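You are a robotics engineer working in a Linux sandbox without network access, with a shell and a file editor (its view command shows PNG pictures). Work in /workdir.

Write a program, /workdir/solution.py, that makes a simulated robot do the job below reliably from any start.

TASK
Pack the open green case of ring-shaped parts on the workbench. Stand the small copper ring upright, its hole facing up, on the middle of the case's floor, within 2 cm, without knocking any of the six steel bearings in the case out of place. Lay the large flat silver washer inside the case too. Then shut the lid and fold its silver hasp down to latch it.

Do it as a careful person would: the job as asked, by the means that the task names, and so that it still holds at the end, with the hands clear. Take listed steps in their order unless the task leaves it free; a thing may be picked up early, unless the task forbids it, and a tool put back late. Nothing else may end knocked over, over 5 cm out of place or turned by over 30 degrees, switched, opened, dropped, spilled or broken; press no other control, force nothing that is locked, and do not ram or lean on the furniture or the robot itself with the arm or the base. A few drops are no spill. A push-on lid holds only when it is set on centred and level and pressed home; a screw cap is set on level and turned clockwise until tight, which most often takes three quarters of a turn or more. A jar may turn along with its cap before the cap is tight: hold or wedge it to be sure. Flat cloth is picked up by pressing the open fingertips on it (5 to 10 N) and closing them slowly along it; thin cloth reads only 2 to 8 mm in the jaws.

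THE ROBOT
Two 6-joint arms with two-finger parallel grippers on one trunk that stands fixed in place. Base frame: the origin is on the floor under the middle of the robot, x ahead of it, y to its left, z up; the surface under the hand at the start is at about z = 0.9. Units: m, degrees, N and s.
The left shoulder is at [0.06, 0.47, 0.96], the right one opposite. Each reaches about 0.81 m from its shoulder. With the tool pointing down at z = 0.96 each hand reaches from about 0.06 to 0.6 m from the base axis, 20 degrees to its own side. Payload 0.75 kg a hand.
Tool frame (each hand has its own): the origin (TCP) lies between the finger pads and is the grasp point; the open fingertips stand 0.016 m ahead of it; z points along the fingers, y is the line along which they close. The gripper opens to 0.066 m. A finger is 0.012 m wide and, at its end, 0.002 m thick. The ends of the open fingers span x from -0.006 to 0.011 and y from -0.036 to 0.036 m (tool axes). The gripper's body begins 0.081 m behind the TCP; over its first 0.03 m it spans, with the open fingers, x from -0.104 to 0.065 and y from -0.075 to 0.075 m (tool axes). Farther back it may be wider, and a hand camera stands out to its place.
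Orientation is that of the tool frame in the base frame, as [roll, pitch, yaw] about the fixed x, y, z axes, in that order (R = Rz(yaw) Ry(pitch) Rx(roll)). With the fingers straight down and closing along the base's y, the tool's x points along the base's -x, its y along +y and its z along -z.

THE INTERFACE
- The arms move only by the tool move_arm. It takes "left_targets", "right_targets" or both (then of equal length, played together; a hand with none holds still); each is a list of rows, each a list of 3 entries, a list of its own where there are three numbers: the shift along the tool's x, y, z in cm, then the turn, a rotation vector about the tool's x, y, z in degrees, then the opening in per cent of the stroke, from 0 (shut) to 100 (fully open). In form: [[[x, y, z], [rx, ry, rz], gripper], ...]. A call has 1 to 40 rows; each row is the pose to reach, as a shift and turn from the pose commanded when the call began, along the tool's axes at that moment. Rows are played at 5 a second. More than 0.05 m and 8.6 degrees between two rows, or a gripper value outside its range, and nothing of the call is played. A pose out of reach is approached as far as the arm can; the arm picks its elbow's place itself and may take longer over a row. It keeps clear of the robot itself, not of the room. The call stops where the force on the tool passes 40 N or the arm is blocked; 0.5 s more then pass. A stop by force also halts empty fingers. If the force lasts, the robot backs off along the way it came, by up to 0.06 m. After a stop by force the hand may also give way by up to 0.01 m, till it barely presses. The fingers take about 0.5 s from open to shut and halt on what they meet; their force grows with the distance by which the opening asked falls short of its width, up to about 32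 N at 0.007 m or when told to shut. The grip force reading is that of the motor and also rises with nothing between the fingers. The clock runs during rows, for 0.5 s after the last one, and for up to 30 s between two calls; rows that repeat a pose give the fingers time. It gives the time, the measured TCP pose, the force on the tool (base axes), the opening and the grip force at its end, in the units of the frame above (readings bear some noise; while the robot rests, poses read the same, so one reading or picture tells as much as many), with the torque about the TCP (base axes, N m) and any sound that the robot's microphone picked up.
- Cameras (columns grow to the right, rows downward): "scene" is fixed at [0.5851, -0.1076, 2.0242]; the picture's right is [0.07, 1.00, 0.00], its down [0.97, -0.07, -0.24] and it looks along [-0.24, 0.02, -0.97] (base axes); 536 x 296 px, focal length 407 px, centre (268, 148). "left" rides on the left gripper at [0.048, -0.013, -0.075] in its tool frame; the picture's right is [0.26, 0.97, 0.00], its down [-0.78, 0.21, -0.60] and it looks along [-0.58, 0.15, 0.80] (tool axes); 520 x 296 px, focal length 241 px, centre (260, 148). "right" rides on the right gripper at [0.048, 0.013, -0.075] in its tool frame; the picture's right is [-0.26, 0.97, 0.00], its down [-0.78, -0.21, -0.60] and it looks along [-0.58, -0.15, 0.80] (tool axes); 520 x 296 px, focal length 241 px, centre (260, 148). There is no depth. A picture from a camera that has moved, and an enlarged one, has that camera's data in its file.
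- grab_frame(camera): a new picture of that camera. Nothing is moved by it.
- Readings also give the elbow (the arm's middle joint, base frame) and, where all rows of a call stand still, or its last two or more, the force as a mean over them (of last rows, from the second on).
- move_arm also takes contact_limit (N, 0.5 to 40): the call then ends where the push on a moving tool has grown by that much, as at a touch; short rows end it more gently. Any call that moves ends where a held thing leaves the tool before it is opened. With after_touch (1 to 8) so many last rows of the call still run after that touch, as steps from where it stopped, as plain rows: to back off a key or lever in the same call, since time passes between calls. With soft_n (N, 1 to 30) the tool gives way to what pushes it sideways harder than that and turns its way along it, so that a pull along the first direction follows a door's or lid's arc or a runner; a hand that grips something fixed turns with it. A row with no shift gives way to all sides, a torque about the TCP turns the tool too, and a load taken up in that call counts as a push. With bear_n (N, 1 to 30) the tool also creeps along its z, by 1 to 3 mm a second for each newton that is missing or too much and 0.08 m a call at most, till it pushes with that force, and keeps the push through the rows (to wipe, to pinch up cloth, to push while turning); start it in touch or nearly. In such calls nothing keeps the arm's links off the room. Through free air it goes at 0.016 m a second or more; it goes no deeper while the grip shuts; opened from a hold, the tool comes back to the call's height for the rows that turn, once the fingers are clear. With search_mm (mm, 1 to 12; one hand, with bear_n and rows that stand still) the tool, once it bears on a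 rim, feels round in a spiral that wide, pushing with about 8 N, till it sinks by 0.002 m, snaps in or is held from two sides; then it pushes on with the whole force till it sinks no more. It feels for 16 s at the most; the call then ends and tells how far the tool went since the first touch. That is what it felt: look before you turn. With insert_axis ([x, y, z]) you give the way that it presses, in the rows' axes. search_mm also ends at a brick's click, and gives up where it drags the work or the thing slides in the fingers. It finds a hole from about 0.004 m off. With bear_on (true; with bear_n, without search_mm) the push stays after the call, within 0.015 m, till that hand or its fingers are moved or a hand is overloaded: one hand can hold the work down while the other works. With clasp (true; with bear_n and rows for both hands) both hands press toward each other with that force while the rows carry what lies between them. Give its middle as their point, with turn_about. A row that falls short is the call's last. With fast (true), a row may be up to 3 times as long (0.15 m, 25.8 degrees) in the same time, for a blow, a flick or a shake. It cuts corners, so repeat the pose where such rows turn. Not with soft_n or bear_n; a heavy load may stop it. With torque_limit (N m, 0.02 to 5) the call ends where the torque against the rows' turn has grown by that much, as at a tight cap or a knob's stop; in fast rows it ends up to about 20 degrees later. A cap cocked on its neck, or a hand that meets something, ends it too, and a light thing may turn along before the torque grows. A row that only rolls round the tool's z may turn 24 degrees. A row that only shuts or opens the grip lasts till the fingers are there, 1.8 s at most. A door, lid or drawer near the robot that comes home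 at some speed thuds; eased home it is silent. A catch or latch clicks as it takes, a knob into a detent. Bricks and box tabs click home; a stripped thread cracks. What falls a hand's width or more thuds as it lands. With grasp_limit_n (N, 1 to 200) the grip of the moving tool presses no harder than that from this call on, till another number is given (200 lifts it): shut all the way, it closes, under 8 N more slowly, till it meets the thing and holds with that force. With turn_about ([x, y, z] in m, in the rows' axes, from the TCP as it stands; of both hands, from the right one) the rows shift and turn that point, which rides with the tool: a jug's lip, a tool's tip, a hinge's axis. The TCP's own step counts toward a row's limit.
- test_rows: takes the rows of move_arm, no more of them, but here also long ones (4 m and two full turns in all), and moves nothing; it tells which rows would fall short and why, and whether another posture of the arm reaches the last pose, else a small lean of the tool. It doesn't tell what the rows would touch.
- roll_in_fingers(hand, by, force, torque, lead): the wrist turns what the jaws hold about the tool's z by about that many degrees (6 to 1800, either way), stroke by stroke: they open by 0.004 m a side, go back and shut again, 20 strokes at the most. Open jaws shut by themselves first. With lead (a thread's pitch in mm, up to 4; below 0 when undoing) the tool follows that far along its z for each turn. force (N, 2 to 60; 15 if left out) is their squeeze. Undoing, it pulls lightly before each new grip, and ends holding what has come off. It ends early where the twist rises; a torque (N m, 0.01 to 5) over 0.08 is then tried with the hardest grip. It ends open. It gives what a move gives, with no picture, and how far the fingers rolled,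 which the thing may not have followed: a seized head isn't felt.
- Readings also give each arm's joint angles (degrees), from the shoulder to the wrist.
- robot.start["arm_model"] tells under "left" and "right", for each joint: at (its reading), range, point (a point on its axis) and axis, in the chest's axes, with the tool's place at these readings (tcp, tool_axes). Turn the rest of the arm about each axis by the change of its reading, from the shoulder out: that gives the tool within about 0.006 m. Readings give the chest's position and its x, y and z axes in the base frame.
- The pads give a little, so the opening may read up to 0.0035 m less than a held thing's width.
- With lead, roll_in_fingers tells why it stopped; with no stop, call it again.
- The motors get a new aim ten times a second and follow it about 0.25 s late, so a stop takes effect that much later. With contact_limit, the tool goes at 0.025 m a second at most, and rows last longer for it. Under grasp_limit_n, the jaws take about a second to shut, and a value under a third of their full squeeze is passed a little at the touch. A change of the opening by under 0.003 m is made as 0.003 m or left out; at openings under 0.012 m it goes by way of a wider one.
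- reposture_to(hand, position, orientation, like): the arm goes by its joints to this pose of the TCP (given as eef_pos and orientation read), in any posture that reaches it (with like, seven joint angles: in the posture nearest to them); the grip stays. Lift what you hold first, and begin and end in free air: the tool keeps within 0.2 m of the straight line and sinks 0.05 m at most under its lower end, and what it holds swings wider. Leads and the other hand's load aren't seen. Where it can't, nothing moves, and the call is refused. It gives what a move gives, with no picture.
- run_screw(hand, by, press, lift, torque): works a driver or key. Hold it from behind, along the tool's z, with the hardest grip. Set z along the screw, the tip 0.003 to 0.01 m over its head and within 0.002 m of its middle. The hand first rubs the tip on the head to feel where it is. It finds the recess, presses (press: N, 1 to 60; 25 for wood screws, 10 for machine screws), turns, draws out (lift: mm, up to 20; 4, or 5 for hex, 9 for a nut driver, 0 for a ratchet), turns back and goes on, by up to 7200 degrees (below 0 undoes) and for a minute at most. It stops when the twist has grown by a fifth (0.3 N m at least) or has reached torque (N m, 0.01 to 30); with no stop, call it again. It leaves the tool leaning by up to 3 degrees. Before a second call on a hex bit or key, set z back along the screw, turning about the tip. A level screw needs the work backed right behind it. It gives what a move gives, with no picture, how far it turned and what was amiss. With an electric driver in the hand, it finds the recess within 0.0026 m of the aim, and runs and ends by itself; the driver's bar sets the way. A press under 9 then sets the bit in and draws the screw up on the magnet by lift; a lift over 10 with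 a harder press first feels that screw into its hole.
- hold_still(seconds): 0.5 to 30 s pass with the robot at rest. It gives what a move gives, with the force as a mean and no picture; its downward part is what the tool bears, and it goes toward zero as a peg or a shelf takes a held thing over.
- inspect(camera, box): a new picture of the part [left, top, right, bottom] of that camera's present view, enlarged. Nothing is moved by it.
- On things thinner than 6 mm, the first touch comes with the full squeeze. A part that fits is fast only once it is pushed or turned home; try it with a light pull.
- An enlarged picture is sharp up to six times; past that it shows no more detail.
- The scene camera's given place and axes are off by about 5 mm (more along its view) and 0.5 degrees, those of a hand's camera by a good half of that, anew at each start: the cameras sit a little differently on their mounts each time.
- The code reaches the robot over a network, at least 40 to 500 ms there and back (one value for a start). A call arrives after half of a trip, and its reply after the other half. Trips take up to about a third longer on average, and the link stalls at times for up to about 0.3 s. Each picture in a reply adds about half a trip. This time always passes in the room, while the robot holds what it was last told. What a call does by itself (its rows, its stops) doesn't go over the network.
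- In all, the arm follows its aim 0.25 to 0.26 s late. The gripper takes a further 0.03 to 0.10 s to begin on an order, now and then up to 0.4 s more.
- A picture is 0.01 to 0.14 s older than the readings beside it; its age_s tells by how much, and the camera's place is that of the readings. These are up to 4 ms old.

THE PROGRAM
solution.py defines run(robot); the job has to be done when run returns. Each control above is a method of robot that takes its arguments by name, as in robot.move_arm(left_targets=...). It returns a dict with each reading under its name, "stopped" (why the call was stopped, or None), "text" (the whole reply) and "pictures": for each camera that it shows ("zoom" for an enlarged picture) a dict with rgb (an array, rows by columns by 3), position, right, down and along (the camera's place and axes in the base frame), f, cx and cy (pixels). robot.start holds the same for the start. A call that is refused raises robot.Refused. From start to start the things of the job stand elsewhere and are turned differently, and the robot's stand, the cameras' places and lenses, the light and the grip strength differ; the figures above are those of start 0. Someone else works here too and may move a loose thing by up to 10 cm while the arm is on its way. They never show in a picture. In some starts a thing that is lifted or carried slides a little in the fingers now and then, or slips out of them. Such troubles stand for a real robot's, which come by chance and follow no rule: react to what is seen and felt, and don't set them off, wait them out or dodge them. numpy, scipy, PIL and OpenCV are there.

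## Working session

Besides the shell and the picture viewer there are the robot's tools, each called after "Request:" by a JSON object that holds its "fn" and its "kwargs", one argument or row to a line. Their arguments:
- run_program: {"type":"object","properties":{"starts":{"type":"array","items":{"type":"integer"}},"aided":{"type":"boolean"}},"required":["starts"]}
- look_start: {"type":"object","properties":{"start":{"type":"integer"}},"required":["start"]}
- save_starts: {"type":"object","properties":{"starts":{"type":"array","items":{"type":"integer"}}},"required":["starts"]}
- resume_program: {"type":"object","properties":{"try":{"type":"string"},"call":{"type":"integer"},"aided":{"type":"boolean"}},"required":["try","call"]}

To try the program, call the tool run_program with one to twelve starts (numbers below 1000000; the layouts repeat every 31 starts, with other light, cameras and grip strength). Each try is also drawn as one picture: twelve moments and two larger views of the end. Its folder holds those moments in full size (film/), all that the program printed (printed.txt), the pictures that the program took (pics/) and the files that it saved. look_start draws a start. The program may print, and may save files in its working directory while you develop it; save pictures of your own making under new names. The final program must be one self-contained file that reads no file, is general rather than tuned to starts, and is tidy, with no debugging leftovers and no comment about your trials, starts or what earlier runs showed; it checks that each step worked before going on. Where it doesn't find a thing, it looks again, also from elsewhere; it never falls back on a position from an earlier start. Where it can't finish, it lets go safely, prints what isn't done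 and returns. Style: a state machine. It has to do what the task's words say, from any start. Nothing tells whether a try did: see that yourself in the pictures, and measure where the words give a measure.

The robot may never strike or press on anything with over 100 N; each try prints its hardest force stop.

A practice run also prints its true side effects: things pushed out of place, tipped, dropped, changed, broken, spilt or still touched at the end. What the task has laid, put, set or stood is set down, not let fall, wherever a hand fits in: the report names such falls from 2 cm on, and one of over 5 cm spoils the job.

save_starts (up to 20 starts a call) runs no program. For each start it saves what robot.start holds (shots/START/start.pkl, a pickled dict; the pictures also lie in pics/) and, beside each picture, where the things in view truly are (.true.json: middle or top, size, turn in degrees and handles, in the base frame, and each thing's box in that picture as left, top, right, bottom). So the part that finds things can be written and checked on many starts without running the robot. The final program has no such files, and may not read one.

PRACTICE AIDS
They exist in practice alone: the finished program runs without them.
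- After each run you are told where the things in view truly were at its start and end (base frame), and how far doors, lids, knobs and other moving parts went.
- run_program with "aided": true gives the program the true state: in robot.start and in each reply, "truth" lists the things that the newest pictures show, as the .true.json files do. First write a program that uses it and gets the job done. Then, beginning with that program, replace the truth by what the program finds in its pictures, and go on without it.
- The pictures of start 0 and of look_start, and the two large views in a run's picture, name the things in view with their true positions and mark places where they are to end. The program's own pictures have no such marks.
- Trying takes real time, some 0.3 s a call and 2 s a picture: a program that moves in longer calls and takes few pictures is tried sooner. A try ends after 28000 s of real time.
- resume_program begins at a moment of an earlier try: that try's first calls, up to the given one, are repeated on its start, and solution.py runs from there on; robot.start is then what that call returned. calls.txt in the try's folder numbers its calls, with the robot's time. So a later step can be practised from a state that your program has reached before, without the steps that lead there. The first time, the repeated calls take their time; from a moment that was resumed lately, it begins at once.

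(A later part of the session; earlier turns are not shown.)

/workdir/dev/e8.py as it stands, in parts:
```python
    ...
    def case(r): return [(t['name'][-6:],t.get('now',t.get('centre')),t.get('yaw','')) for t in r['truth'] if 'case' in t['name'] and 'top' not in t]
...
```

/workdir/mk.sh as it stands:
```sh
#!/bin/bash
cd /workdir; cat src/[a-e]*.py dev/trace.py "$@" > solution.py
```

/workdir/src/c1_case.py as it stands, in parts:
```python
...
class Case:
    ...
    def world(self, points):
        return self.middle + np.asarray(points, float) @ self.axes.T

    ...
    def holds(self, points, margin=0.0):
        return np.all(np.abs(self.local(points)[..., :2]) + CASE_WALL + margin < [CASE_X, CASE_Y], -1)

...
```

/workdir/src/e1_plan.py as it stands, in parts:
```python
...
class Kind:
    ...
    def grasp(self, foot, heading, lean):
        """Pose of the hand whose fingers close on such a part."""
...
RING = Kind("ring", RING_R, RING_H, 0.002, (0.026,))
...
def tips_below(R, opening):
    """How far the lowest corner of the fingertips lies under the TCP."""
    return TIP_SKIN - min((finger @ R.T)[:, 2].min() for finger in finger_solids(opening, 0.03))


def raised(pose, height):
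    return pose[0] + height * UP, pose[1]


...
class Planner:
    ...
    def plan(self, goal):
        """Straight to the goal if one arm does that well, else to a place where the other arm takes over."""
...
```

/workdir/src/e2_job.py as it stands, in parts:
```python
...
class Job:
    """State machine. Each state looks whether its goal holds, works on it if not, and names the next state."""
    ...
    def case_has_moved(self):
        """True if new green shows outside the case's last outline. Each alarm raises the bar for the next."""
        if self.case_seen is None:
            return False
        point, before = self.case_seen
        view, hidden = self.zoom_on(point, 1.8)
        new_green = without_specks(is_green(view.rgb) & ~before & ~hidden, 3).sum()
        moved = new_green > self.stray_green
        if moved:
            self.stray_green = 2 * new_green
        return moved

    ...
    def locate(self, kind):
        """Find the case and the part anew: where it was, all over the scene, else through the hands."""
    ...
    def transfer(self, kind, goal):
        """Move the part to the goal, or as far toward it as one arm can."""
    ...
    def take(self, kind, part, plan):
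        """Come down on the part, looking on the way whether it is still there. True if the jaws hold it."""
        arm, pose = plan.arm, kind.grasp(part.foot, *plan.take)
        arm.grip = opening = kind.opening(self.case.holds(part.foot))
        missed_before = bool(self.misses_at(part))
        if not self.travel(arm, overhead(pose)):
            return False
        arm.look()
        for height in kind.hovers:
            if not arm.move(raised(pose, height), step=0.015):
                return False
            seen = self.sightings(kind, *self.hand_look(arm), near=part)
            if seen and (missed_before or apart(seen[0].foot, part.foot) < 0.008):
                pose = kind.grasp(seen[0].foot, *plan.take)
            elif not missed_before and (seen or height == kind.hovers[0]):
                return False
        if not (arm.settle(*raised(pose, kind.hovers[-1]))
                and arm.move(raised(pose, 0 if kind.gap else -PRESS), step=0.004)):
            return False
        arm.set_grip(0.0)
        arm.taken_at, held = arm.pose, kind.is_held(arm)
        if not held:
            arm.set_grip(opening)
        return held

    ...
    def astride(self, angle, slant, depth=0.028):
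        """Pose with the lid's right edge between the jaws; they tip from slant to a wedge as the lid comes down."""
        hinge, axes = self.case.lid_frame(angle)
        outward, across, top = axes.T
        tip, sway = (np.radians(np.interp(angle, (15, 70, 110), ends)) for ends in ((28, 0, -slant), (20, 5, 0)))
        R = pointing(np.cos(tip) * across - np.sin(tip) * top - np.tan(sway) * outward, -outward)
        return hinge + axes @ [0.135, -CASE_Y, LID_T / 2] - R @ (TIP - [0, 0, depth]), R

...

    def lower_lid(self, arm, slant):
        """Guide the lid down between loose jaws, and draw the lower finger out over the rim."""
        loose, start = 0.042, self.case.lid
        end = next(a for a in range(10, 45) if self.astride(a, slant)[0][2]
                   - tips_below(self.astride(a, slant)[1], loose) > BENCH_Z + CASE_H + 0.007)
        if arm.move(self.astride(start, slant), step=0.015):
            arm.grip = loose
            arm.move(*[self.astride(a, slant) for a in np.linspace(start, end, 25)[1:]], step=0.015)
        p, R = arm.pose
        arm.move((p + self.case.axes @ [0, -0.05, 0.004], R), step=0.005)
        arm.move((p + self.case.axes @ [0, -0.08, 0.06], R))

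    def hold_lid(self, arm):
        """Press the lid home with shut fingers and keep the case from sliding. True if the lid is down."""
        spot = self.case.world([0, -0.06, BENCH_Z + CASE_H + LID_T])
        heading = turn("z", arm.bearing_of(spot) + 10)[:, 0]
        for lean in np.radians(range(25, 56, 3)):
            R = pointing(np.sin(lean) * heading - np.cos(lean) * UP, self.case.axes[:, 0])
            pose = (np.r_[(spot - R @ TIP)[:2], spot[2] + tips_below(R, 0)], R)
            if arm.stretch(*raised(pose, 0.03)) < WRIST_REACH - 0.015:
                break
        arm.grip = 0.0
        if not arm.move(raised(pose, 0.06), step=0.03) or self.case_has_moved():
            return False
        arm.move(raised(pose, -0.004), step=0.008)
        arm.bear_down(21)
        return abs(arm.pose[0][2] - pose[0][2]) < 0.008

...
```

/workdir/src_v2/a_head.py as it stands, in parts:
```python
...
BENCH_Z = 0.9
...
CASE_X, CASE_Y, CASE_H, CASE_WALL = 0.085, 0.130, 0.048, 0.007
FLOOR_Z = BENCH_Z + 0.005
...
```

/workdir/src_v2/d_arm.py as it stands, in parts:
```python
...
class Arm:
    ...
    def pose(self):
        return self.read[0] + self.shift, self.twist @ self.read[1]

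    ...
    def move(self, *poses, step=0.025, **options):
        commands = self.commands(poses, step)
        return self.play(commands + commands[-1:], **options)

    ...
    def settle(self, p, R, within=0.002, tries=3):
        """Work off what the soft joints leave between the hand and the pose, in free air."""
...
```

```bash
cd /workdir && cat > t_draw.py <<'P'
import glob,pickle,re,sys,numpy as np
rows=[]
for run in sorted(sum([glob.glob('runs/%s*'%a) for a in sys.argv[1:]],[])):
    try: T=open(run+'/trace.txt').read().split('\n'); log=pickle.load(open(run+'/log.pkl','rb'))
    except Exception: continue
    idx=[i for i,l in enumerate(T) if re.search(r'move r \w+ to .* open 4[012]\.',l)]
    ends=[i for i,l in enumerate(T) if 'shut_lid shut_lid' in l]
    if not ends: continue
    idx=[i for i in idx if i<ends[0]][-4:]
    if len(idx)<4: continue
    def parse(l):
        v=re.findall(r'\[([^\]]*)\]',l); return int(l.split()[0]),np.array(v[0].split(),float),np.array(v[1].split(),float)
    (c0,p0,e0),(c1,p1,e1)=parse(T[idx[0]]),parse(T[idx[1]])
    def tru(c,name,key):
        for t in log[c][2].get('truth',[]):
            if t['name']==name and key in t: return t[key]
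    lid=tru(c0,'bearing case lid','now'); a,b=tru(c0,'bearing case lid','centre'),tru(c1,'bearing case lid','centre')
    if lid is None or b is None: continue
    heard=[l for c in range(c0,c1+2) for l in log[c][2]['text'].split('\n') if 'heard' in l]
    rows.append((lid,run[5:],p0[2],e0[2],p1[2]+e1[2]-p0[2]-e0[2],1000*(b[1]-a[1]),heard))
rows.sort()
for r in rows[:14]+rows[-8:]: print('lid %.1f %s z %.0f err %.1f rise %.1f dy %.0f %s'%r)
print(len(rows),np.percentile([r[0] for r in rows],[0,5,25,50,75,95,100]),np.percentile([r[3] for r in rows],[0,5,25,50,75,95,100]), sum('thud' in str(r[-1]) for r in rows))
print('lid-err fit',np.polyfit([r[2]+r[3] for r in rows],[r[0] for r in rows],1))
P
python t_draw.py 03 04
```

```text
lid -0.0 041_start161803 z 987 err 0.6 rise 5.3 dy 0 ['heard: click']
lid -0.0 043_start161803 z 987 err 0.5 rise 5.1 dy 0 ['heard: click']
lid 5.6 044_start512996 z 987 err -6.7 rise -1.8 dy -33 ['heard: click']
lid 6.9 031_start159 z 987 err -3.2 rise 2.5 dy 0 ['heard: click']
lid 7.1 031_start163 z 987 err -4.1 rise 1.5 dy 0 ['heard: click']
lid 7.4 032_start166 z 987 err -0.7 rise 3.4 dy 0 ['heard: click']
lid 7.4 042_start310000 z 987 err -3.0 rise 2.7 dy 0 ['heard: click']
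lid 7.6 044_start501885 z 987 err -2.9 rise 2.4 dy 0 ['heard: click']
lid 7.7 031_start160 z 987 err -2.3 rise 2.0 dy 0 ['heard: click']
lid 7.7 042_start310001 z 987 err -0.3 rise 4.4 dy 0 ['heard: click']
lid 7.8 043_start73205 z 987 err -0.8 rise 4.3 dy 0 ['heard: click']
lid 7.9 030_start29 z 987 err -0.6 rise 5.2 dy 0 ['heard: click']
lid 7.9 034_start29 z 987 err -0.5 rise 6.2 dy 0 ['heard: click']
lid 7.9 041_start3777 z 987 err -2.8 rise 1.5 dy 0 ['heard: click']
lid 10.1 042_start310002 z 987 err 1.8 rise 5.7 dy 0 ['heard: click']
lid 10.2 033_start13 z 987 err 1.4 rise 5.8 dy 0 ['heard: click']
lid 10.2 033_start20 z 987 err 1.6 rise 6.6 dy 0 ['heard: click']
lid 10.2 043_start45 z 987 err 2.3 rise 5.9 dy 0 ['heard: click']
lid 10.3 044_start478663 z 987 err 3.1 rise 7.1 dy 0 ['heard: click']
lid 10.4 042_start310011 z 987 err 2.4 rise 6.5 dy 0 ['heard: click']
lid 10.6 042_start310003 z 987 err 1.8 rise 6.5 dy 0 ['heard: click']
lid 11.6 031_start156 z 987 err 2.7 rise 6.6 dy 0 ['heard: click']
85 [ 0.    7.16  8.3   9.    9.6  10.2  11.6 ] [-6.7  -2.88 -0.6   0.7   2.    3.18  4.4 ] 0
lid-err fit [   0.36216014 -348.74031329]
```

```bash
cd /workdir && grep -n "place_washer shut_lid" -A24 runs/043_start161803/trace.txt | cut -c1-200 | tail -23; grep "look right" runs/043_start161803/trace.txt | cut -c1-150; echo; grep "look right" runs/044_start512996/trace.txt | cut -c1-150;  grep "move r" runs/044_start512996/trace.txt | cut -c1-150 | head -14
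```

```text
144-86 t117 lid_is_shut False
145-87 t117 sightings washer [Part([448.3 111.  905. ] None 20.94)]
146-88 t117 sightings ring [Part([452.3  65.3 905. ] None 1.25)]
147-88 t117 parts_in_place 2
148-89 t126 move r True to [ 519.5 -148.8 1095. ] err [-0.4  0.4  2.7] 0.9 F [ 4.1 -1.   5.5] open 66.0
149-90 t127 move r True to [ 578.6 -117.1 1075. ] err [-2.9  1.5  1. ] 0.8 F [-21.2  -6.4  -2.2] open 66.0
150-91 t127 case_has_moved False
151-92 t128 move r True to [ 578.6 -117.1 1075. ] err [ 0.   1.5 -1.5] 0.4 F [-21.1  -3.8   0.2] open 66.0
152-93 t128 sightings washer [Part([448.3 112.  905. ] None 19.69)]
153-94 t128 sightings ring [Part([452.3  64.9 905. ] None 1.22)]
154-94 t128 parts_in_place 2
155-95 t130 move r True to [ 589.4  -50.1 1070.5] err [ 1.4  0.5 -5. ] 0.5 F [-23.7  -9.   -1.5] open 66.0
156-   = truth 96 fender washer ([447, 96, 906], '', 0)
157-   = truth 96 bearing case lid 35
158-   = truth 97 bearing case lid 0
159-   ! 97 ['heard: click']
160-97 t141 move r True to [418.4 -57.7 986.7] err [2.2 1.8 0.5] 0.2 F [15.5  7.2 -1.3] open 42.0
161-98 t144 move r True to [ 422.  -105.9  991.2] err [2.3 1.6 1.1] 0.3 F [13.3  8.8 -3.2] open 42.0
162-99 t145 move r True to [ 422.9 -135.9 1047.2] err [ 0.5  0.3 -0.7] 0.2 F [-2.1  1.1 -9.7] open 42.0
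163-100 t149 move r True to [ 210.  -470.1 1160.1] err [ 2.7  1.7 -1. ] 0.6 F [ -3.5   1.9 -10.8] open 42.0
164-100 t149 shut_lid shut_lid
165-101 t149 find_case Case([446.8  63.4] -0.1 105.5)
166-102 t149 sightings ring []
15 t17 look right True [ 7.8 29.1 -4.4] [ 0.4 -4.5  3.6] mount True
24 t34 look right True [ 3.6 29.7 -8.4] [-3.3 -3.5  2.8] mount True
26 t36 look right True [ 1.9 30.2 -7.1] [-3.5 -3.5  3.3] mount True
32 t44 look right False [ 1.7 35.4 -3.5] [-2.7 -4.2  2.6] mount True

18 t18 look right True [ 6.2 10.3  0.9] [ 0.5 -0.9 -0.8] mount True
24 t26 look right True [ 5.  11.3  1.8] [ 0.8 -0.5 -0.3] mount True
26 t28 look right True [ 4.2 11.6  2. ] [ 0.8 -0.5 -0.2] mount True
33 t38 look right True [5.7 9.4 1. ] [-0.3 -0.  -1.1] mount True
2 t3 move r True to [ 210.  -470.1 1160.1] err [ 1.9  1.6 -1.9] 0.4 F [ 9.7 -0.3  9.1] open 66.0
17 t18 move r True to [ 300.  -161.6 1010. ] err [-0.3 -1.2  1.4] 0.7 F [ -8.2 -12.4  -4.4] open 66.0
19 t22 move r True to [ 210.  -470.1 1160.1] err [-0.7 -1.   0.3] 0.4 F [ 2.8  1.4 -6. ] open 66.0
23 t26 move r True to [ 390.8 -199.9  986. ] err [-0.2 -2.2  1. ] 0.6 F [-10.8  -8.1  -2.5] open 37.0
25 t28 move r True to [ 390.8 -199.9  947.7] err [ 1.6 -1.1  2.9] 0.7 F [1.7 1.  8.5] open 37.0
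27 t29 move r True to [ 391.3 -199.6  947.7] err [ 0.3 -0.2 -0.2] 0.4 F [-0.4  0.5  4.5] open 37.0
28 t32 move r True to [ 391.3 -199.6  921.7] err [ 1.9 -1.   1.6] 0.4 F [1.4 2.  8.3] open 37.0
30 t34 move r True to [ 393.6 -201.2  986. ] err [ 1.8 -1.  -3. ] 0.6 F [  0.3  -0.5 -10.7] open 18.5
31 t38 move r True to [455.5 -85.1 986. ] err [ 2.2  0.5 -2.1] 0.4 F [-16.4 -10.4  -3.5] open 18.5
34 t42 move r True to [455.   54.9 944.7] err [-0.4 -0.4 -6.8] 0.6 F [-18.1 -21.6  -2.8] open 18.5
35 t43 move r True to [455.   54.9 941.8] err [ 0.1 -0.8 -2.9] 0.4 F [-2.   0.2 -6.7] open 18.5
36 t45 move r True to [455.   54.9 921.8] err [2.3 0.9 6.2] 0.9 F [ 9.7  9.5 13.4] open 18.5
38 t49 move r True to [456.9  56.3 986. ] err [ 2.1 -1.5 -5.8] 0.6 F [-1.1 -1.2 -9.6] open 28.5
39 t54 move r True to [ 210.  -470.1 1160.1] err [ 2.   2.9 -4. ] 0.8 F [ 2.1  0.6 -9.6] open 28.5
```

View /workdir/runs/043_start161803/film.png

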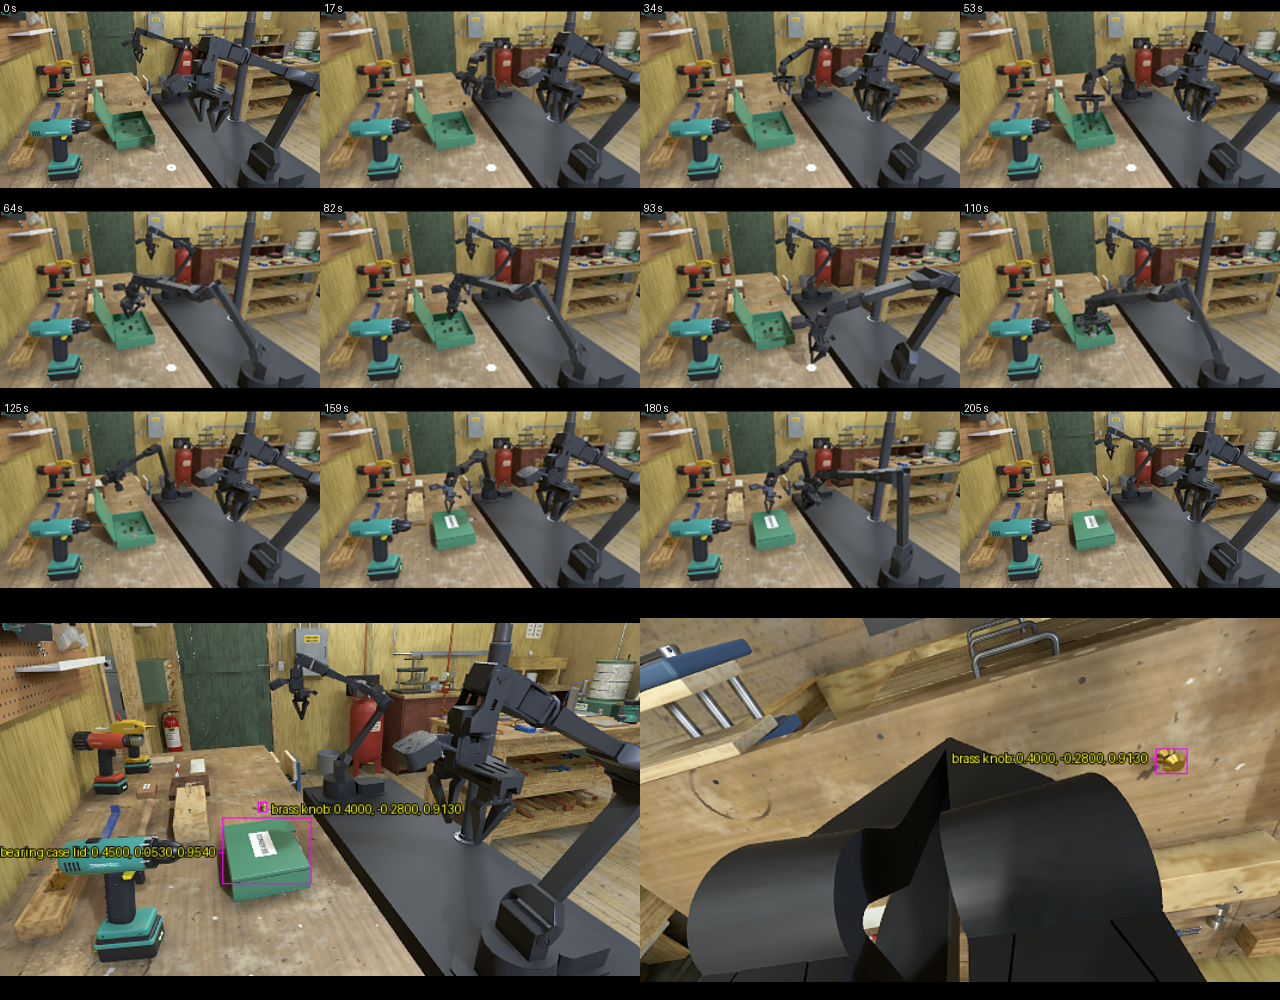

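```bash
cd /workdir && python - <<'P'
f='src/e2_job.py'; s=open(f).read()
old=s[s.index('    def lower_lid(self'):s.index('    def hold_lid(self')]
new='''    def lower_lid(self, arm, slant):
        """Guide the lid down between loose jaws, and draw the lower finger out over the rim.

        The arm's sag is read short of the end and made up for, as a finger on the rim would drag the case along.
        """
        loose, sag = 0.042, 0.0
        end = next(a for a in range(10, 45) if self.astride(a, slant)[0][2]
                   - tips_below(self.astride(a, slant)[1], loose) > BENCH_Z + CASE_H + 0.010)
        way = [self.astride(a, slant) for a in np.linspace(self.case.lid, end, 25)]
        if arm.move(way[0], step=0.015):
            arm.grip = loose
            if arm.move(*way[1:-2], step=0.015):
                sag = way[-3][0][2] - arm.pose[0][2]
                arm.move(*[raised(pose, sag) for pose in way[-2:]], step=0.015)
        p, R = raised(arm.pose, sag)
        arm.move((p + self.case.axes @ [0, -0.05, 0.004], R), step=0.005)
        arm.move((p + self.case.axes @ [0, -0.08, 0.06], R))

'''
s=s.replace(old,new); open(f,'w').write(s)
P
./mk.sh; python -c "import solution"
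```

```text
(no output)
```

Request:
{"fn": "run_program", "kwargs": {
  "starts": [512996,159,163,156,161803,546321],
  "aided": true
}}

```text
start 512996: the program ran to its end; ended at 205 s after 146 calls; force stops 0; side effects: none; picture: runs/045_start512996/film.png
truly, at the start (base frame, m): copper ferrule middle [0.387, -0.206, 0.908], turned -23.0 degrees; bearing case top [0.45, 0.05, 0.905], turned -90.0 degrees; ball bearing middle [0.41, 0.05, 0.908], turned -87.0 degrees; ball bearing middle [0.485, 0.05, 0.908], turned -95.0 degrees; fender washer middle [0.351, 0.29, 0.901], turned 83.0 degrees; bearing case lid middle [0.57, 0.049, 1.027], turned to 110.0 degrees (shut 0.0, open 110.0); bearing case hasp middle [0.606, 0.05, 1.125], turned to 80.0 degrees (shut 0.0, open 80.0); brass knob middle [0.4, -0.28, 0.913], turned 0.0 degrees; moisture meter switch middle [0.577, 0.421, 0.93], slid to -0.0 (shut 0.0, open 0.012); moisture meter middle [0.569, 0.468, 0.913], turned 100.0 degrees; started nail middle [0.62, -0.35, 0.975], slid to 0.0 (shut 0.0, open 0.025); cordless driver chuck middle [0.63, 0.276, 1.094], turned to -0.0 degrees (shut 0.0, open 360.0); walnut serving board middle [0.63, -0.56, 0.91], turned 90.0 degrees; bar clamp middle [0.6, 0.759, 0.912], turned 0.0 degrees; ball bearing middle [0.41, 0.13, 0.908], turned -93.0 degrees; shelf beam middle [0.62, -0.27, 0.93], turned 90.0 degrees
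truly, at the end (base frame, m): bearing case lid middle [0.453, 0.054, 0.954], turned to -0.0 degrees (shut 0.0, open 110.0); bearing case hasp middle [0.365, 0.054, 0.94], turned to 0.1 degrees (shut 0.0, open 80.0); brass knob middle [0.4, -0.28, 0.913], turned 0.0 degrees; moisture meter switch middle [0.577, 0.421, 0.93], slid to -0.0 (shut 0.0, open 0.012); moisture meter middle [0.569, 0.468, 0.913], turned 100.0 degrees
truly, parts that move: bearing case lid turns from 0 (shut) to 110 (open) degrees: 110 at the start, -0 to 110 on the way, -0 at the end; bearing case hasp turns from 0 (shut) to 80 (open) degrees: 80 at the start, -0 to 80 on the way, 0.1 at the end; moisture meter switch slides from 0 (shut) to 12 (open) mm: -0 at the start, -0 to -0 on the way, -0 at the end; started nail slides from 0 (shut) to 25 (open) mm: 0 at the start, 0 to 0 on the way, 0 at the end; cordless driver chuck turns from 0 (shut) to 360 (open) degrees: -0 at the start, -0 to -0 on the way, -0 at the end; old nail slides from 0 (shut) to 25 (open) mm: 16 at the start, 16 to 16 on the way, 16 at the end; centre top bench drawer slides from 0 (shut) to 380 (open) mm: 0 at the start, 0 to 0 on the way, 0 at the end; centre middle bench drawer slides from 0 (shut) to 380 (open) mm: 0 at the start, 0 to 0 on the way, 0 at the end
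The washer slipped out of the fingers.
Done: the ring and the washer are in the case, the lid is shut and the hasp is latched.

start 159: the program ran to its end; ended at 287 s after 167 calls; force stops 0; side effects: none; picture: runs/045_start159/film.png
truly, at the start (base frame, m): copper ferrule middle [0.46, -0.138, 0.908], turned -169.0 degrees; bearing case top [0.45, 0.15, 0.905], turned -90.0 degrees; ball bearing middle [0.41, 0.15, 0.908], turned -87.0 degrees; ball bearing middle [0.485, 0.15, 0.908], turned -95.0 degrees; fender washer middle [0.339, 0.331, 0.901], turned 44.0 degrees; bearing case lid middle [0.57, 0.149, 1.027], turned to 110.0 degrees (shut 0.0, open 110.0); bearing case hasp middle [0.606, 0.15, 1.125], turned to 80.0 degrees (shut 0.0, open 80.0); cordless driver chuck middle [0.63, 0.376, 1.094], turned to -0.0 degrees (shut 0.0, open 360.0); moisture meter switch middle [0.577, 0.521, 0.93], slid to -0.0 (shut 0.0, open 0.012); ball bearing middle [0.41, 0.23, 0.908], turned -93.0 degrees; moisture meter middle [0.569, 0.568, 0.913], turned 100.0 degrees; ball bearing middle [0.485, 0.23, 0.908], turned -95.0 degrees; brass knob middle [0.4, -0.18, 0.913], turned 0.0 degrees; cordless driver trigger middle [0.684, 0.366, 1.051], slid to -0.0 (shut 0.0, open 0.008); walnut serving board middle [0.63, -0.46, 0.91], turned 90.0 degrees; bearing case middle [0.45, 0.15, 0.924], turned -90.0 degrees
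truly, at the end (base frame, m): bearing case lid middle [0.455, 0.148, 0.954], turned to -0.0 degrees (shut 0.0, open 110.0); bearing case hasp middle [0.367, 0.151, 0.94], turned to -0.0 degrees (shut 0.0, open 80.0); brass knob middle [0.4, -0.18, 0.913], turned 0.0 degrees; cordless driver chuck middle [0.63, 0.376, 1.094], turned to -0.0 degrees (shut 0.0, open 360.0); moisture meter switch middle [0.577, 0.521, 0.93], slid to -0.0 (shut 0.0, open 0.012)
truly, parts that move: bearing case lid turns from 0 (shut) to 110 (open) degrees: 110 at the start, -0 to 110 on the way, -0 at the end; bearing case hasp turns from 0 (shut) to 80 (open) degrees: 80 at the start, -0 to 80 on the way, -0 at the end; cordless driver chuck turns from 0 (shut) to 360 (open) degrees: -0 at the start, -0 to -0 on the way, -0 at the end; moisture meter switch slides from 0 (shut) to 12 (open) mm: -0 at the start, -0 to -0 on the way, -0 at the end; cordless driver trigger slides from 0 (shut) to 8 (open) mm: -0 at the start, -0 to -0 on the way, -0 at the end; old nail slides from 0 (shut) to 25 (open) mm: 16 at the start, 16 to 16 on the way, 16 at the end; started nail slides from 0 (shut) to 25 (open) mm: 0 at the start, 0 to 0 on the way, 0 at the end; centre top bench drawer slides from 0 (shut) to 380 (open) mm: 0 at the start, 0 to 0 on the way, 0 at the end
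The washer slipped out of the fingers.
Done: the ring and the washer are in the case, the lid is shut and the hasp is latched.

start 163: the program ran to its end; ended at 200 s after 123 calls; force stops 0; side effects: none; picture: runs/045_start163/film.png
truly, at the start (base frame, m): copper ferrule middle [0.387, -0.206, 0.908], turned -23.0 degrees; bearing case top [0.45, 0.05, 0.905], turned -90.0 degrees; ball bearing middle [0.41, 0.05, 0.908], turned -87.0 degrees; ball bearing middle [0.485, 0.05, 0.908], turned -95.0 degrees; fender washer middle [0.351, 0.29, 0.901], turned 83.0 degrees; bearing case lid middle [0.57, 0.049, 1.027], turned to 110.0 degrees (shut 0.0, open 110.0); bearing case hasp middle [0.606, 0.05, 1.125], turned to 80.0 degrees (shut 0.0, open 80.0); brass knob middle [0.4, -0.28, 0.913], turned 0.0 degrees; moisture meter switch middle [0.577, 0.421, 0.93], slid to -0.0 (shut 0.0, open 0.012); moisture meter middle [0.569, 0.468, 0.913], turned 100.0 degrees; started nail middle [0.62, -0.35, 0.975], slid to 0.0 (shut 0.0, open 0.025); cordless driver chuck middle [0.63, 0.276, 1.094], turned to -0.0 degrees (shut 0.0, open 360.0); walnut serving board middle [0.63, -0.56, 0.91], turned 90.0 degrees; bar clamp middle [0.6, 0.759, 0.912], turned 0.0 degrees; ball bearing middle [0.41, 0.13, 0.908], turned -93.0 degrees; shelf beam middle [0.62, -0.27, 0.93], turned 90.0 degrees
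truly, at the end (base frame, m): bearing case lid middle [0.451, 0.053, 0.954], turned to -0.0 degrees (shut 0.0, open 110.0); bearing case hasp middle [0.363, 0.053, 0.94], turned to -0.0 degrees (shut 0.0, open 80.0); brass knob middle [0.4, -0.28, 0.913], turned 0.0 degrees; moisture meter middle [0.569, 0.468, 0.913], turned 100.0 degrees; moisture meter switch middle [0.577, 0.421, 0.93], slid to -0.0 (shut 0.0, open 0.012)
truly, parts that move: bearing case lid turns from 0 (shut) to 110 (open) degrees: 110 at the start, -0 to 110 on the way, -0 at the end; bearing case hasp turns from 0 (shut) to 80 (open) degrees: 80 at the start, -0 to 80 on the way, -0 at the end; moisture meter switch slides from 0 (shut) to 12 (open) mm: -0 at the start, -0 to -0 on the way, -0 at the end; started nail slides from 0 (shut) to 25 (open) mm: 0 at the start, 0 to 0 on the way, 0 at the end; cordless driver chuck turns from 0 (shut) to 360 (open) degrees: -0 at the start, -0 to -0 on the way, -0 at the end
Done: the ring and the washer are in the case, the lid is shut and the hasp is latched.

start 156: the program ran to its end; ended at 201 s after 118 calls; force stops 0; side effects: none; picture: runs/045_start156/film.png
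truly, at the start (base frame, m): copper ferrule middle [0.508, -0.214, 0.908], turned 17.0 degrees; bearing case top [0.45, -0.05, 0.905], turned -90.0 degrees; ball bearing middle [0.41, -0.05, 0.908], turned -87.0 degrees; ball bearing middle [0.485, -0.05, 0.908], turned -95.0 degrees; fender washer middle [0.538, 0.236, 0.901], turned -120.0 degrees; bearing case lid middle [0.57, -0.051, 1.027], turned to 110.0 degrees (shut 0.0, open 110.0); bearing case hasp middle [0.606, -0.05, 1.125], turned to 80.0 degrees (shut 0.0, open 80.0); brass knob middle [0.4, -0.38, 0.913], turned 0.0 degrees; started nail middle [0.62, -0.45, 0.975], slid to 0.0 (shut 0.0, open 0.025); bar clamp middle [0.6, 0.659, 0.912], turned 0.0 degrees; moisture meter middle [0.569, 0.368, 0.913], turned 100.0 degrees; bar clamp jaw middle [0.555, 0.656, 0.912], slid to -0.0 (shut 0.0, open 0.16); shelf beam middle [0.62, -0.37, 0.93], turned 90.0 degrees; bar clamp pad middle [0.547, 0.69, 0.912], slid to 0.0 (shut 0.0, open 0.024); north top bench drawer middle [0.479, 0.445, 0.77], slid to 0.0 (shut 0.0, open 0.38); ball bearing middle [0.41, -0.13, 0.908], turned -95.0 degrees
truly, at the end (base frame, m): bearing case lid middle [0.45, -0.048, 0.954], turned to -0.0 degrees (shut 0.0, open 110.0); bearing case hasp middle [0.362, -0.048, 0.94], turned to -0.0 degrees (shut 0.0, open 80.0); brass knob middle [0.4, -0.38, 0.913], turned 0.0 degrees; bar clamp middle [0.6, 0.659, 0.912], turned 0.0 degrees
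truly, parts that move: bearing case lid turns from 0 (shut) to 110 (open) degrees: 110 at the start, -0 to 110 on the way, -0 at the end; bearing case hasp turns from 0 (shut) to 80 (open) degrees: 80 at the start, -0 to 80 on the way, -0 at the end; started nail slides from 0 (shut) to 25 (open) mm: 0 at the start, 0 to 0 on the way, 0 at the end; bar clamp jaw slides from 0 (shut) to 160 (open) mm: -0 at the start, -0 to -0 on the way, -0 at the end; bar clamp pad slides from 0 (shut) to 24 (open) mm: 0 at the start, 0 to 0 on the way, 0 at the end; north top bench drawer slides from 0 (shut) to 380 (open) mm: 0 at the start, 0 to 0 on the way, 0 at the end; cordless driver chuck turns from 0 (shut) to 360 (open) degrees: -0 at the start, -0 to -0 on the way, -0 at the end; centre top bench drawer slides from 0 (shut) to 380 (open) mm: 0 at the start, 0 to 0 on the way, 0 at the end
Done: the ring and the washer are in the case, the lid is shut and the hasp is latched.

start 161803: the program ran to its end; ended at 197 s after 121 calls; force stops 0; side effects: none; picture: runs/045_start161803/film.png
truly, at the start (base frame, m): bearing case top [0.45, 0.05, 0.905], turned -90.0 degrees; ball bearing middle [0.41, 0.05, 0.908], turned -87.0 degrees; ball bearing middle [0.485, 0.05, 0.908], turned -95.0 degrees; fender washer middle [0.349, 0.347, 0.901], turned 177.0 degrees; bearing case lid middle [0.57, 0.049, 1.027], turned to 110.0 degrees (shut 0.0, open 110.0); bearing case hasp middle [0.606, 0.05, 1.125], turned to 80.0 degrees (shut 0.0, open 80.0); brass knob middle [0.4, -0.28, 0.913], turned 0.0 degrees; moisture meter switch middle [0.577, 0.421, 0.93], slid to -0.0 (shut 0.0, open 0.012); moisture meter middle [0.569, 0.468, 0.913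], turned 100.0 degrees; started nail middle [0.62, -0.35, 0.975], slid to 0.0 (shut 0.0, open 0.025); cordless driver chuck middle [0.63, 0.276, 1.094], turned to -0.0 degrees (shut 0.0, open 360.0); walnut serving board middle [0.63, -0.56, 0.91], turned 90.0 degrees; bar clamp middle [0.6, 0.759, 0.912], turned 0.0 degrees; shelf beam middle [0.62, -0.27, 0.93], turned 90.0 degrees; cordless driver trigger middle [0.684, 0.266, 1.051], slid to -0.0 (shut 0.0, open 0.008); cordless driver direction switch middle [0.691, 0.269, 1.07], slid to 0.0 (shut 0.0, open 0.008)
truly, at the end (base frame, m): bearing case lid middle [0.451, 0.05, 0.954], turned to -0.0 degrees (shut 0.0, open 110.0); bearing case hasp middle [0.363, 0.051, 0.94], turned to -0.0 degrees (shut 0.0, open 80.0); brass knob middle [0.4, -0.28, 0.913], turned 0.0 degrees
truly, parts that move: bearing case lid turns from 0 (shut) to 110 (open) degrees: 110 at the start, -0 to 110 on the way, -0 at the end; bearing case hasp turns from 0 (shut) to 80 (open) degrees: 80 at the start, -0 to 80 on the way, -0 at the end; moisture meter switch slides from 0 (shut) to 12 (open) mm: -0 at the start, -0 to -0 on the way, -0 at the end; started nail slides from 0 (shut) to 25 (open) mm: 0 at the start, 0 to 0 on the way, 0 at the end; cordless driver chuck turns from 0 (shut) to 360 (open) degrees: -0 at the start, -0 to -0 on the way, -0 at the end; cordless driver trigger slides from 0 (shut) to 8 (open) mm: -0 at the start, -0 to -0 on the way, -0 at the end; cordless driver direction switch slides from 0 (shut) to 8 (open) mm: 0 at the start, 0 to 0 on the way, 0 at the end; centre top bench drawer slides from 0 (shut) to 380 (open) mm: 0 at the start, 0 to 0 on the way, 0 at the end
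Done: the ring and the washer are in the case, the lid is shut and the hasp is latched.

start 546321: the program ran to its end; ended at 169 s after 109 calls; force stops 0; side effects: none; picture: runs/045_start546321/film.png
truly, at the start (base frame, m): copper ferrule middle [0.387, -0.206, 0.908], turned -23.0 degrees; bearing case top [0.45, 0.05, 0.905], turned -90.0 degrees; ball bearing middle [0.41, 0.05, 0.908], turned -87.0 degrees; ball bearing middle [0.485, 0.05, 0.908], turned -95.0 degrees; fender washer middle [0.351, 0.29, 0.901], turned 83.0 degrees; bearing case lid middle [0.57, 0.049, 1.027], turned to 110.0 degrees (shut 0.0, open 110.0); bearing case hasp middle [0.606, 0.05, 1.125], turned to 80.0 degrees (shut 0.0, open 80.0); brass knob middle [0.4, -0.28, 0.913], turned 0.0 degrees; moisture meter switch middle [0.577, 0.421, 0.93], slid to -0.0 (shut 0.0, open 0.012); moisture meter middle [0.569, 0.468, 0.913], turned 100.0 degrees; started nail middle [0.62, -0.35, 0.975], slid to 0.0 (shut 0.0, open 0.025); cordless driver chuck middle [0.63, 0.276, 1.094], turned to -0.0 degrees (shut 0.0, open 360.0); walnut serving board middle [0.63, -0.56, 0.91], turned 90.0 degrees; bar clamp middle [0.6, 0.759, 0.912], turned 0.0 degrees; ball bearing middle [0.41, 0.13, 0.908], turned -93.0 degrees; shelf beam middle [0.62, -0.27, 0.93], turned 90.0 degrees
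truly, at the end (base frame, m): bearing case lid middle [0.45, 0.053, 0.954], turned to -0.0 degrees (shut 0.0, open 110.0); bearing case hasp middle [0.362, 0.053, 0.94], turned to 0.0 degrees (shut 0.0, open 80.0); brass knob middle [0.4, -0.28, 0.913], turned 0.0 degrees; moisture meter switch middle [0.577, 0.421, 0.93], slid to -0.0 (shut 0.0, open 0.012); moisture meter middle [0.569, 0.468, 0.913], turned 100.0 degrees
truly, parts that move: bearing case lid turns from 0 (shut) to 110 (open) degrees: 110 at the start, -0 to 110 on the way, -0 at the end; bearing case hasp turns from 0 (shut) to 80 (open) degrees: 80 at the start, -0 to 80 on the way, 0 at the end; moisture meter switch slides from 0 (shut) to 12 (open) mm: -0 at the start, -0 to -0 on the way, -0 at the end; started nail slides from 0 (shut) to 25 (open) mm: 0 at the start, 0 to 0 on the way, 0 at the end; cordless driver chuck turns from 0 (shut) to 360 (open) degrees: -0 at the start, -0 to -0 on the way, -0 at the end; first hinge screw slides from 0 (shut) to 16 (open) mm: 0 at the start, 0 to 0 on the way, 0 at the end
Done: the ring and the washer are in the case, the lid is shut and the hasp is latched.
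```

```bash
cd /workdir && python sm.py 045 | cut -c1-170; python t_draw.py 045 | head -6
```

```text
045_start156 t201 plans 2 slip 0 miss 0 stops 0 nolook 1 moved 0 lid 1 strokes 3 R 3,2 z913 t0 W 0,46 z906 t0 bear 1 case [1. 3. 0.] hasp -0.0 | ok
045_start159 t287 plans 5 slip 1 miss 1 stops 0 nolook 3 moved 0 lid 1 strokes 2 R 3,-1 z913 t0 W -7,48 z906 t0 bear 2 case [ 6. -2. -2.] hasp -0.0 | The washer slipped o
ok
045_start161803 t197 plans 2 slip 0 miss 0 stops 0 nolook 1 moved 0 lid 1 strokes 3 R 2,-12 z913 t0 W -2,44 z906 t0 bear 1 case [2. 0. 0.] hasp -0.0 | ok
045_start163 t200 plans 3 slip 0 miss 1 stops 0 nolook 0 moved 0 lid 1 strokes 2 R 2,2 z913 t0 W 0,51 z906 t0 bear 2 case [2. 4. 1.] hasp -0.0 | ok
045_start512996 t205 plans 4 slip 1 miss 1 stops 0 nolook 0 moved 0 lid 1 strokes 2 R 2,2 z913 t0 W -6,41 z906 t0 bear 1 case [4. 4. 0.] hasp 0.1 | The washer slipped out
ok
045_start546321 t169 plans 2 slip 0 miss 0 stops 0 nolook 0 moved 0 lid 1 strokes 2 R 2,1 z913 t0 W 0,49 z906 t0 bear 2 case [1. 4. 1.] hasp 0.0 | ok
lid -0.0 045_start161803 z 989 err 1.9 rise 5.8 dy 0 ['heard: click']
lid 9.0 045_start159 z 989 err -1.2 rise 5.7 dy 0 ['heard: click']
lid 9.7 045_start512996 z 991 err -1.6 rise 5.0 dy 0 ['heard: click']
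lid 10.0 045_start156 z 988 err -0.5 rise 3.7 dy 0 ['heard: click']
lid 10.1 045_start163 z 991 err -2.3 rise 4.6 dy 0 ['heard: click']
lid 10.2 045_start546321 z 991 err -1.3 rise 5.5 dy 0 ['heard: click']
```

```bash
cd /workdir && python - <<'P'
f='src/e2_job.py'; s=open(f).read()
s=s.replace('''        """Come down on the part, looking on the way whether it is still there. True if the jaws hold it."""
        arm, pose = plan.arm, kind.grasp(part.foot, *plan.take)
''','''        """Come down on the part, looking on the way whether it is still there. True if the jaws hold it.

        In the case no grain shows, so there the goal moves with the place at which the hand sees the part.
        """
        arm, pose = plan.arm, kind.grasp(part.foot, *plan.take)
''')
s=s.replace('''                return False
        if not (arm.settle(*raised(pose, kind.hovers[-1]))
''','''                return False
        if self.case.holds(part.foot):
            plan.goal = plan.gate = plan.goal + pose[0] - kind.grasp(part.foot, *plan.take)[0]
        if not (arm.settle(*raised(pose, kind.hovers[-1]))
''')
open(f,'w').write(s)
P
cat > dev/offring.py <<'P'

_pr = Job.place_ring
def _place_ring(self):
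    if self.tries["place_ring"] == 1:
        self.locate(RING)
        self.transfer(RING, self.case.world([0.004, -0.014, FLOOR_Z]))
        return "place_ring"
    return _pr(self)
Job.place_ring = _place_ring
P
./mk.sh dev/offring.py; python -c "import solution"
```

```text
(no output)
```

Request:
{"fn": "run_program", "kwargs": {
  "starts": [161803,546321,3777],
  "aided": true
}}

```text
start 161803: the program ran to its end; ended at 217 s after 142 calls; force stops 0; side effects: none; picture: runs/046_start161803/film.png
truly, at the start (base frame, m): bearing case top [0.45, 0.05, 0.905], turned -90.0 degrees; ball bearing middle [0.41, 0.05, 0.908], turned -87.0 degrees; ball bearing middle [0.485, 0.05, 0.908], turned -95.0 degrees; fender washer middle [0.349, 0.347, 0.901], turned 177.0 degrees; bearing case lid middle [0.57, 0.049, 1.027], turned to 110.0 degrees (shut 0.0, open 110.0); bearing case hasp middle [0.606, 0.05, 1.125], turned to 80.0 degrees (shut 0.0, open 80.0); brass knob middle [0.4, -0.28, 0.913], turned 0.0 degrees; moisture meter switch middle [0.577, 0.421, 0.93], slid to -0.0 (shut 0.0, open 0.012); moisture meter middle [0.569, 0.468, 0.913], turned 100.0 degrees; started nail middle [0.62, -0.35, 0.975], slid to 0.0 (shut 0.0, open 0.025); cordless driver chuck middle [0.63, 0.276, 1.094], turned to -0.0 degrees (shut 0.0, open 360.0); walnut serving board middle [0.63, -0.56, 0.91], turned 90.0 degrees; bar clamp middle [0.6, 0.759, 0.912], turned 0.0 degrees; shelf beam middle [0.62, -0.27, 0.93], turned 90.0 degrees; cordless driver trigger middle [0.684, 0.266, 1.051], slid to -0.0 (shut 0.0, open 0.008); cordless driver direction switch middle [0.691, 0.269, 1.07], slid to 0.0 (shut 0.0, open 0.008)
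truly, at the end (base frame, m): bearing case lid middle [0.451, 0.05, 0.954], turned to -0.0 degrees (shut 0.0, open 110.0); bearing case hasp middle [0.362, 0.051, 0.94], turned to 0.8 degrees (shut 0.0, open 80.0); brass knob middle [0.4, -0.28, 0.913], turned 0.0 degrees
truly, parts that move: bearing case lid turns from 0 (shut) to 110 (open) degrees: 110 at the start, -0 to 110 on the way, -0 at the end; bearing case hasp turns from 0 (shut) to 80 (open) degrees: 80 at the start, 0.8 to 80 on the way, 0.8 at the end; moisture meter switch slides from 0 (shut) to 12 (open) mm: -0 at the start, -0 to -0 on the way, -0 at the end; started nail slides from 0 (shut) to 25 (open) mm: 0 at the start, 0 to 0 on the way, 0 at the end; cordless driver chuck turns from 0 (shut) to 360 (open) degrees: -0 at the start, -0 to -0 on the way, -0 at the end; cordless driver trigger slides from 0 (shut) to 8 (open) mm: -0 at the start, -0 to -0 on the way, -0 at the end; cordless driver direction switch slides from 0 (shut) to 8 (open) mm: 0 at the start, 0 to 0 on the way, 0 at the end; centre top bench drawer slides from 0 (shut) to 380 (open) mm: 0 at the start, 0 to 0 on the way, 0 at the end
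Done: the ring and the washer are in the case, the lid is shut and the hasp is latched.

start 546321: the program ran to its end; ended at 182 s after 121 calls; force stops 0; side effects: none; picture: runs/046_start546321/film.png
truly, at the start (base frame, m): copper ferrule middle [0.387, -0.206, 0.908], turned -23.0 degrees; bearing case top [0.45, 0.05, 0.905], turned -90.0 degrees; ball bearing middle [0.41, 0.05, 0.908], turned -87.0 degrees; ball bearing middle [0.485, 0.05, 0.908], turned -95.0 degrees; fender washer middle [0.351, 0.29, 0.901], turned 83.0 degrees; bearing case lid middle [0.57, 0.049, 1.027], turned to 110.0 degrees (shut 0.0, open 110.0); bearing case hasp middle [0.606, 0.05, 1.125], turned to 80.0 degrees (shut 0.0, open 80.0); brass knob middle [0.4, -0.28, 0.913], turned 0.0 degrees; moisture meter switch middle [0.577, 0.421, 0.93], slid to -0.0 (shut 0.0, open 0.012); moisture meter middle [0.569, 0.468, 0.913], turned 100.0 degrees; started nail middle [0.62, -0.35, 0.975], slid to 0.0 (shut 0.0, open 0.025); cordless driver chuck middle [0.63, 0.276, 1.094], turned to -0.0 degrees (shut 0.0, open 360.0); walnut serving board middle [0.63, -0.56, 0.91], turned 90.0 degrees; bar clamp middle [0.6, 0.759, 0.912], turned 0.0 degrees; ball bearing middle [0.41, 0.13, 0.908], turned -93.0 degrees; shelf beam middle [0.62, -0.27, 0.93], turned 90.0 degrees
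truly, at the end (base frame, m): bearing case lid middle [0.451, 0.051, 0.954], turned to -0.0 degrees (shut 0.0, open 110.0); bearing case hasp middle [0.362, 0.052, 0.94], turned to -0.0 degrees (shut 0.0, open 80.0); brass knob middle [0.4, -0.28, 0.913], turned 0.0 degrees; moisture meter switch middle [0.577, 0.421, 0.93], slid to -0.0 (shut 0.0, open 0.012); moisture meter middle [0.569, 0.468, 0.913], turned 100.0 degrees
truly, parts that move: bearing case lid turns from 0 (shut) to 110 (open) degrees: 110 at the start, -0 to 110 on the way, -0 at the end; bearing case hasp turns from 0 (shut) to 80 (open) degrees: 80 at the start, -0 to 80 on the way, -0 at the end; moisture meter switch slides from 0 (shut) to 12 (open) mm: -0 at the start, -0 to -0 on the way, -0 at the end; started nail slides from 0 (shut) to 25 (open) mm: 0 at the start, 0 to 0 on the way, 0 at the end; cordless driver chuck turns from 0 (shut) to 360 (open) degrees: -0 at the start, -0 to -0 on the way, -0 at the end; first hinge screw slides from 0 (shut) to 16 (open) mm: 0 at the start, 0 to 0 on the way, 0 at the end; cordless driver direction switch slides from 0 (shut) to 8 (open) mm: 0 at the start, 0 to 0 on the way, 0 at the end
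Done: the ring and the washer are in the case, the lid is shut and the hasp is latched.

start 3777: the program ran to its end; ended at 205 s after 145 calls; force stops 0; side effects: none; picture: runs/046_start3777/film.png
truly, at the start (base frame, m): copper ferrule middle [0.334, -0.174, 0.908], turned 178.0 degrees; bearing case top [0.45, 0.05, 0.905], turned -90.0 degrees; ball bearing middle [0.41, 0.05, 0.908], turned -87.0 degrees; ball bearing middle [0.485, 0.05, 0.908], turned -95.0 degrees; fender washer middle [0.42, 0.312, 0.901], turned -30.0 degrees; bearing case lid middle [0.57, 0.049, 1.027], turned to 110.0 degrees (shut 0.0, open 110.0); bearing case hasp middle [0.606, 0.05, 1.125], turned to 80.0 degrees (shut 0.0, open 80.0); brass knob middle [0.4, -0.28, 0.913], turned 0.0 degrees; moisture meter switch middle [0.577, 0.421, 0.93], slid to -0.0 (shut 0.0, open 0.012); moisture meter middle [0.569, 0.468, 0.913], turned 100.0 degrees; cordless driver chuck middle [0.63, 0.276, 1.094], turned to -0.0 degrees (shut 0.0, open 360.0); started nail middle [0.62, -0.35, 0.975], slid to 0.0 (shut 0.0, open 0.025); walnut serving board middle [0.63, -0.56, 0.91], turned 90.0 degrees; south top bench drawer middle [0.479, -0.435, 0.77], slid to -0.0 (shut 0.0, open 0.38); bar clamp middle [0.6, 0.759, 0.912], turned 0.0 degrees; north top bench drawer middle [0.479, 0.545, 0.77], slid to 0.0 (shut 0.0, open 0.38)
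truly, at the end (base frame, m): bearing case lid middle [0.45, 0.052, 0.954], turned to -0.0 degrees (shut 0.0, open 110.0); bearing case hasp middle [0.361, 0.054, 0.94], turned to -0.0 degrees (shut 0.0, open 80.0); brass knob middle [0.4, -0.28, 0.913], turned 0.0 degrees; moisture meter switch middle [0.577, 0.421, 0.93], slid to -0.0 (shut 0.0, open 0.012); moisture meter middle [0.569, 0.468, 0.913], turned 100.0 degrees
truly, parts that move: bearing case lid turns from 0 (shut) to 110 (open) degrees: 110 at the start, -0 to 110 on the way, -0 at the end; bearing case hasp turns from 0 (shut) to 80 (open) degrees: 80 at the start, -0 to 80 on the way, -0 at the end; moisture meter switch slides from 0 (shut) to 12 (open) mm: -0 at the start, -0 to -0 on the way, -0 at the end; cordless driver chuck turns from 0 (shut) to 360 (open) degrees: -0 at the start, -0 to -0 on the way, -0 at the end; started nail slides from 0 (shut) to 25 (open) mm: 0 at the start, 0 to 0 on the way, 0 at the end; south top bench drawer slides from 0 (shut) to 380 (open) mm: -0 at the start, -0 to -0 on the way, -0 at the end; north top bench drawer slides from 0 (shut) to 380 (open) mm: 0 at the start, 0 to 0 on the way, 0 at the end; centre top bench drawer slides from 0 (shut) to 380 (open) mm: 0 at the start, 0 to 0 on the way, 0 at the end
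The washer slipped out of the fingers.
Done: the ring and the washer are in the case, the lid is shut and the hasp is latched.
```

```bash
cd /workdir && ./mk.sh; python sm.py 046 | cut -c1-170; grep -E "ferrule|take |set_down|sightings ring| plan " runs/046_start161803/trace.txt | cut -c1-130 | sed -n 8,40p; grep -E "find_hasp|fold_hasp|truth.*hasp|heard" runs/046_start161803/trace.txt | cut -c1-120
```

```text
046_start161803 t217 plans 4 slip 0 miss 1 stops 0 nolook 3 moved 0 lid 1 strokes 2 R 4,-4 z913 t0 W -1,49 z906 t0 bear 1 case [2. 1. 0.] hasp 0.8 | ok
046_start3777 t205 plans 4 slip 1 miss 1 stops 0 nolook 5 moved 0 lid 1 strokes 2 R 6,8 z913 t0 W -1,-43 z906 t0 bear 1 case [1. 3. 0.] hasp -0.0 | The washer slipped out
ok
046_start546321 t182 plans 3 slip 0 miss 1 stops 0 nolook 0 moved 0 lid 1 strokes 2 R 1,1 z913 t0 W -1,47 z906 t0 bear 1 case [2. 2. 0.] hasp -0.0 | ok
22 t29 plan Plan(5.5 right [75 30] [75 30] [360.   11.2 458.1  49.6 905. ] lifts [18 18 18 30 42 54 60 60 60])
26 t35 sightings ring [Part([ 318.9 -231.1  900. ] None 1.52)]
   = truth 28 copper ferrule ([315, -258, 908], '', 0)
28 t39 take True
   = truth 29 copper ferrule ([315, -261, 970], '', 1)
   = truth 30 copper ferrule ([356, -17, 966], '', 0)
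   = truth 31 copper ferrule ([356, -16, 966], '', 0)
   = truth 33 copper ferrule ([454, 28, 924], '', 1)
   = truth 34 copper ferrule ([455, 29, 924], '', 1)
   = truth 35 copper ferrule ([458, 31, 913], '', 0)
36 t51 set_down True
   = truth 37 copper ferrule ([457, 31, 913], '', 0)
40 t58 sightings ring [Part([458.7  49.8 905. ] None 1.20)]
40 t58 plan Plan(4.7 left [315  18] [345  18] [453.5  63.4 453.5  63.4 905. ] lifts [18])
44 t65 sightings ring [Part([459.2  47.7 905. ] None 1.05)]
   = truth 47 copper ferrule ([457, 30, 913], '', 0)
47 t70 take True
   = truth 48 copper ferrule ([455, 28, 969], '', 0)
   = truth 49 copper ferrule ([450, 45, 971], '', 1)
   = truth 52 copper ferrule ([453, 45, 928], '', 1)
   = truth 54 copper ferrule ([455, 45, 913], '', 0)
55 t80 set_down True
59 t86 sightings ring [Part([456.   63.4 905. ] None 1.20)]
61 t86 plan Plan(0.7 left [345  10] [315  10] [450.4 211.4 448.5 113.4 905. ] lifts [18 18 24 39 57 57 57 57 57])
65 t92 take False
73 t97 plan Plan(0.6 left [345  10] [315  10] [450.2 211.5 448.5 113.5 905. ] lifts [18 18 24 39 57 57 57 57 57])
82 t110 take True
   = truth 90 copper ferrule ([454, 44, 913], '', 0)
90 t122 set_down True
96 t128 sightings ring [Part([455.5  62.  905. ] None 1.12)]
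100 t128 sightings ring [Part([455.3  62.4 905. ] None 1.17)]
105 t138 sightings ring [Part([455.8  61.9 905. ] None 1.16)]
114 t160 sightings ring []
   = truth 1 bearing case hasp 80
   ! 110 ['heard: click']
   = truth 125 bearing case hasp 1
126 t183 stroke_hasp fold_hasp True 7.0 Case([454.8  62.7] 0.7 0.0)
128 t187 find_hasp 1.1129774134679469
136 t202 stroke_hasp fold_hasp True 10.0 Case([455.1  62.7] 0.7 0.0)
138 t205 find_hasp 0.543388561940802
```

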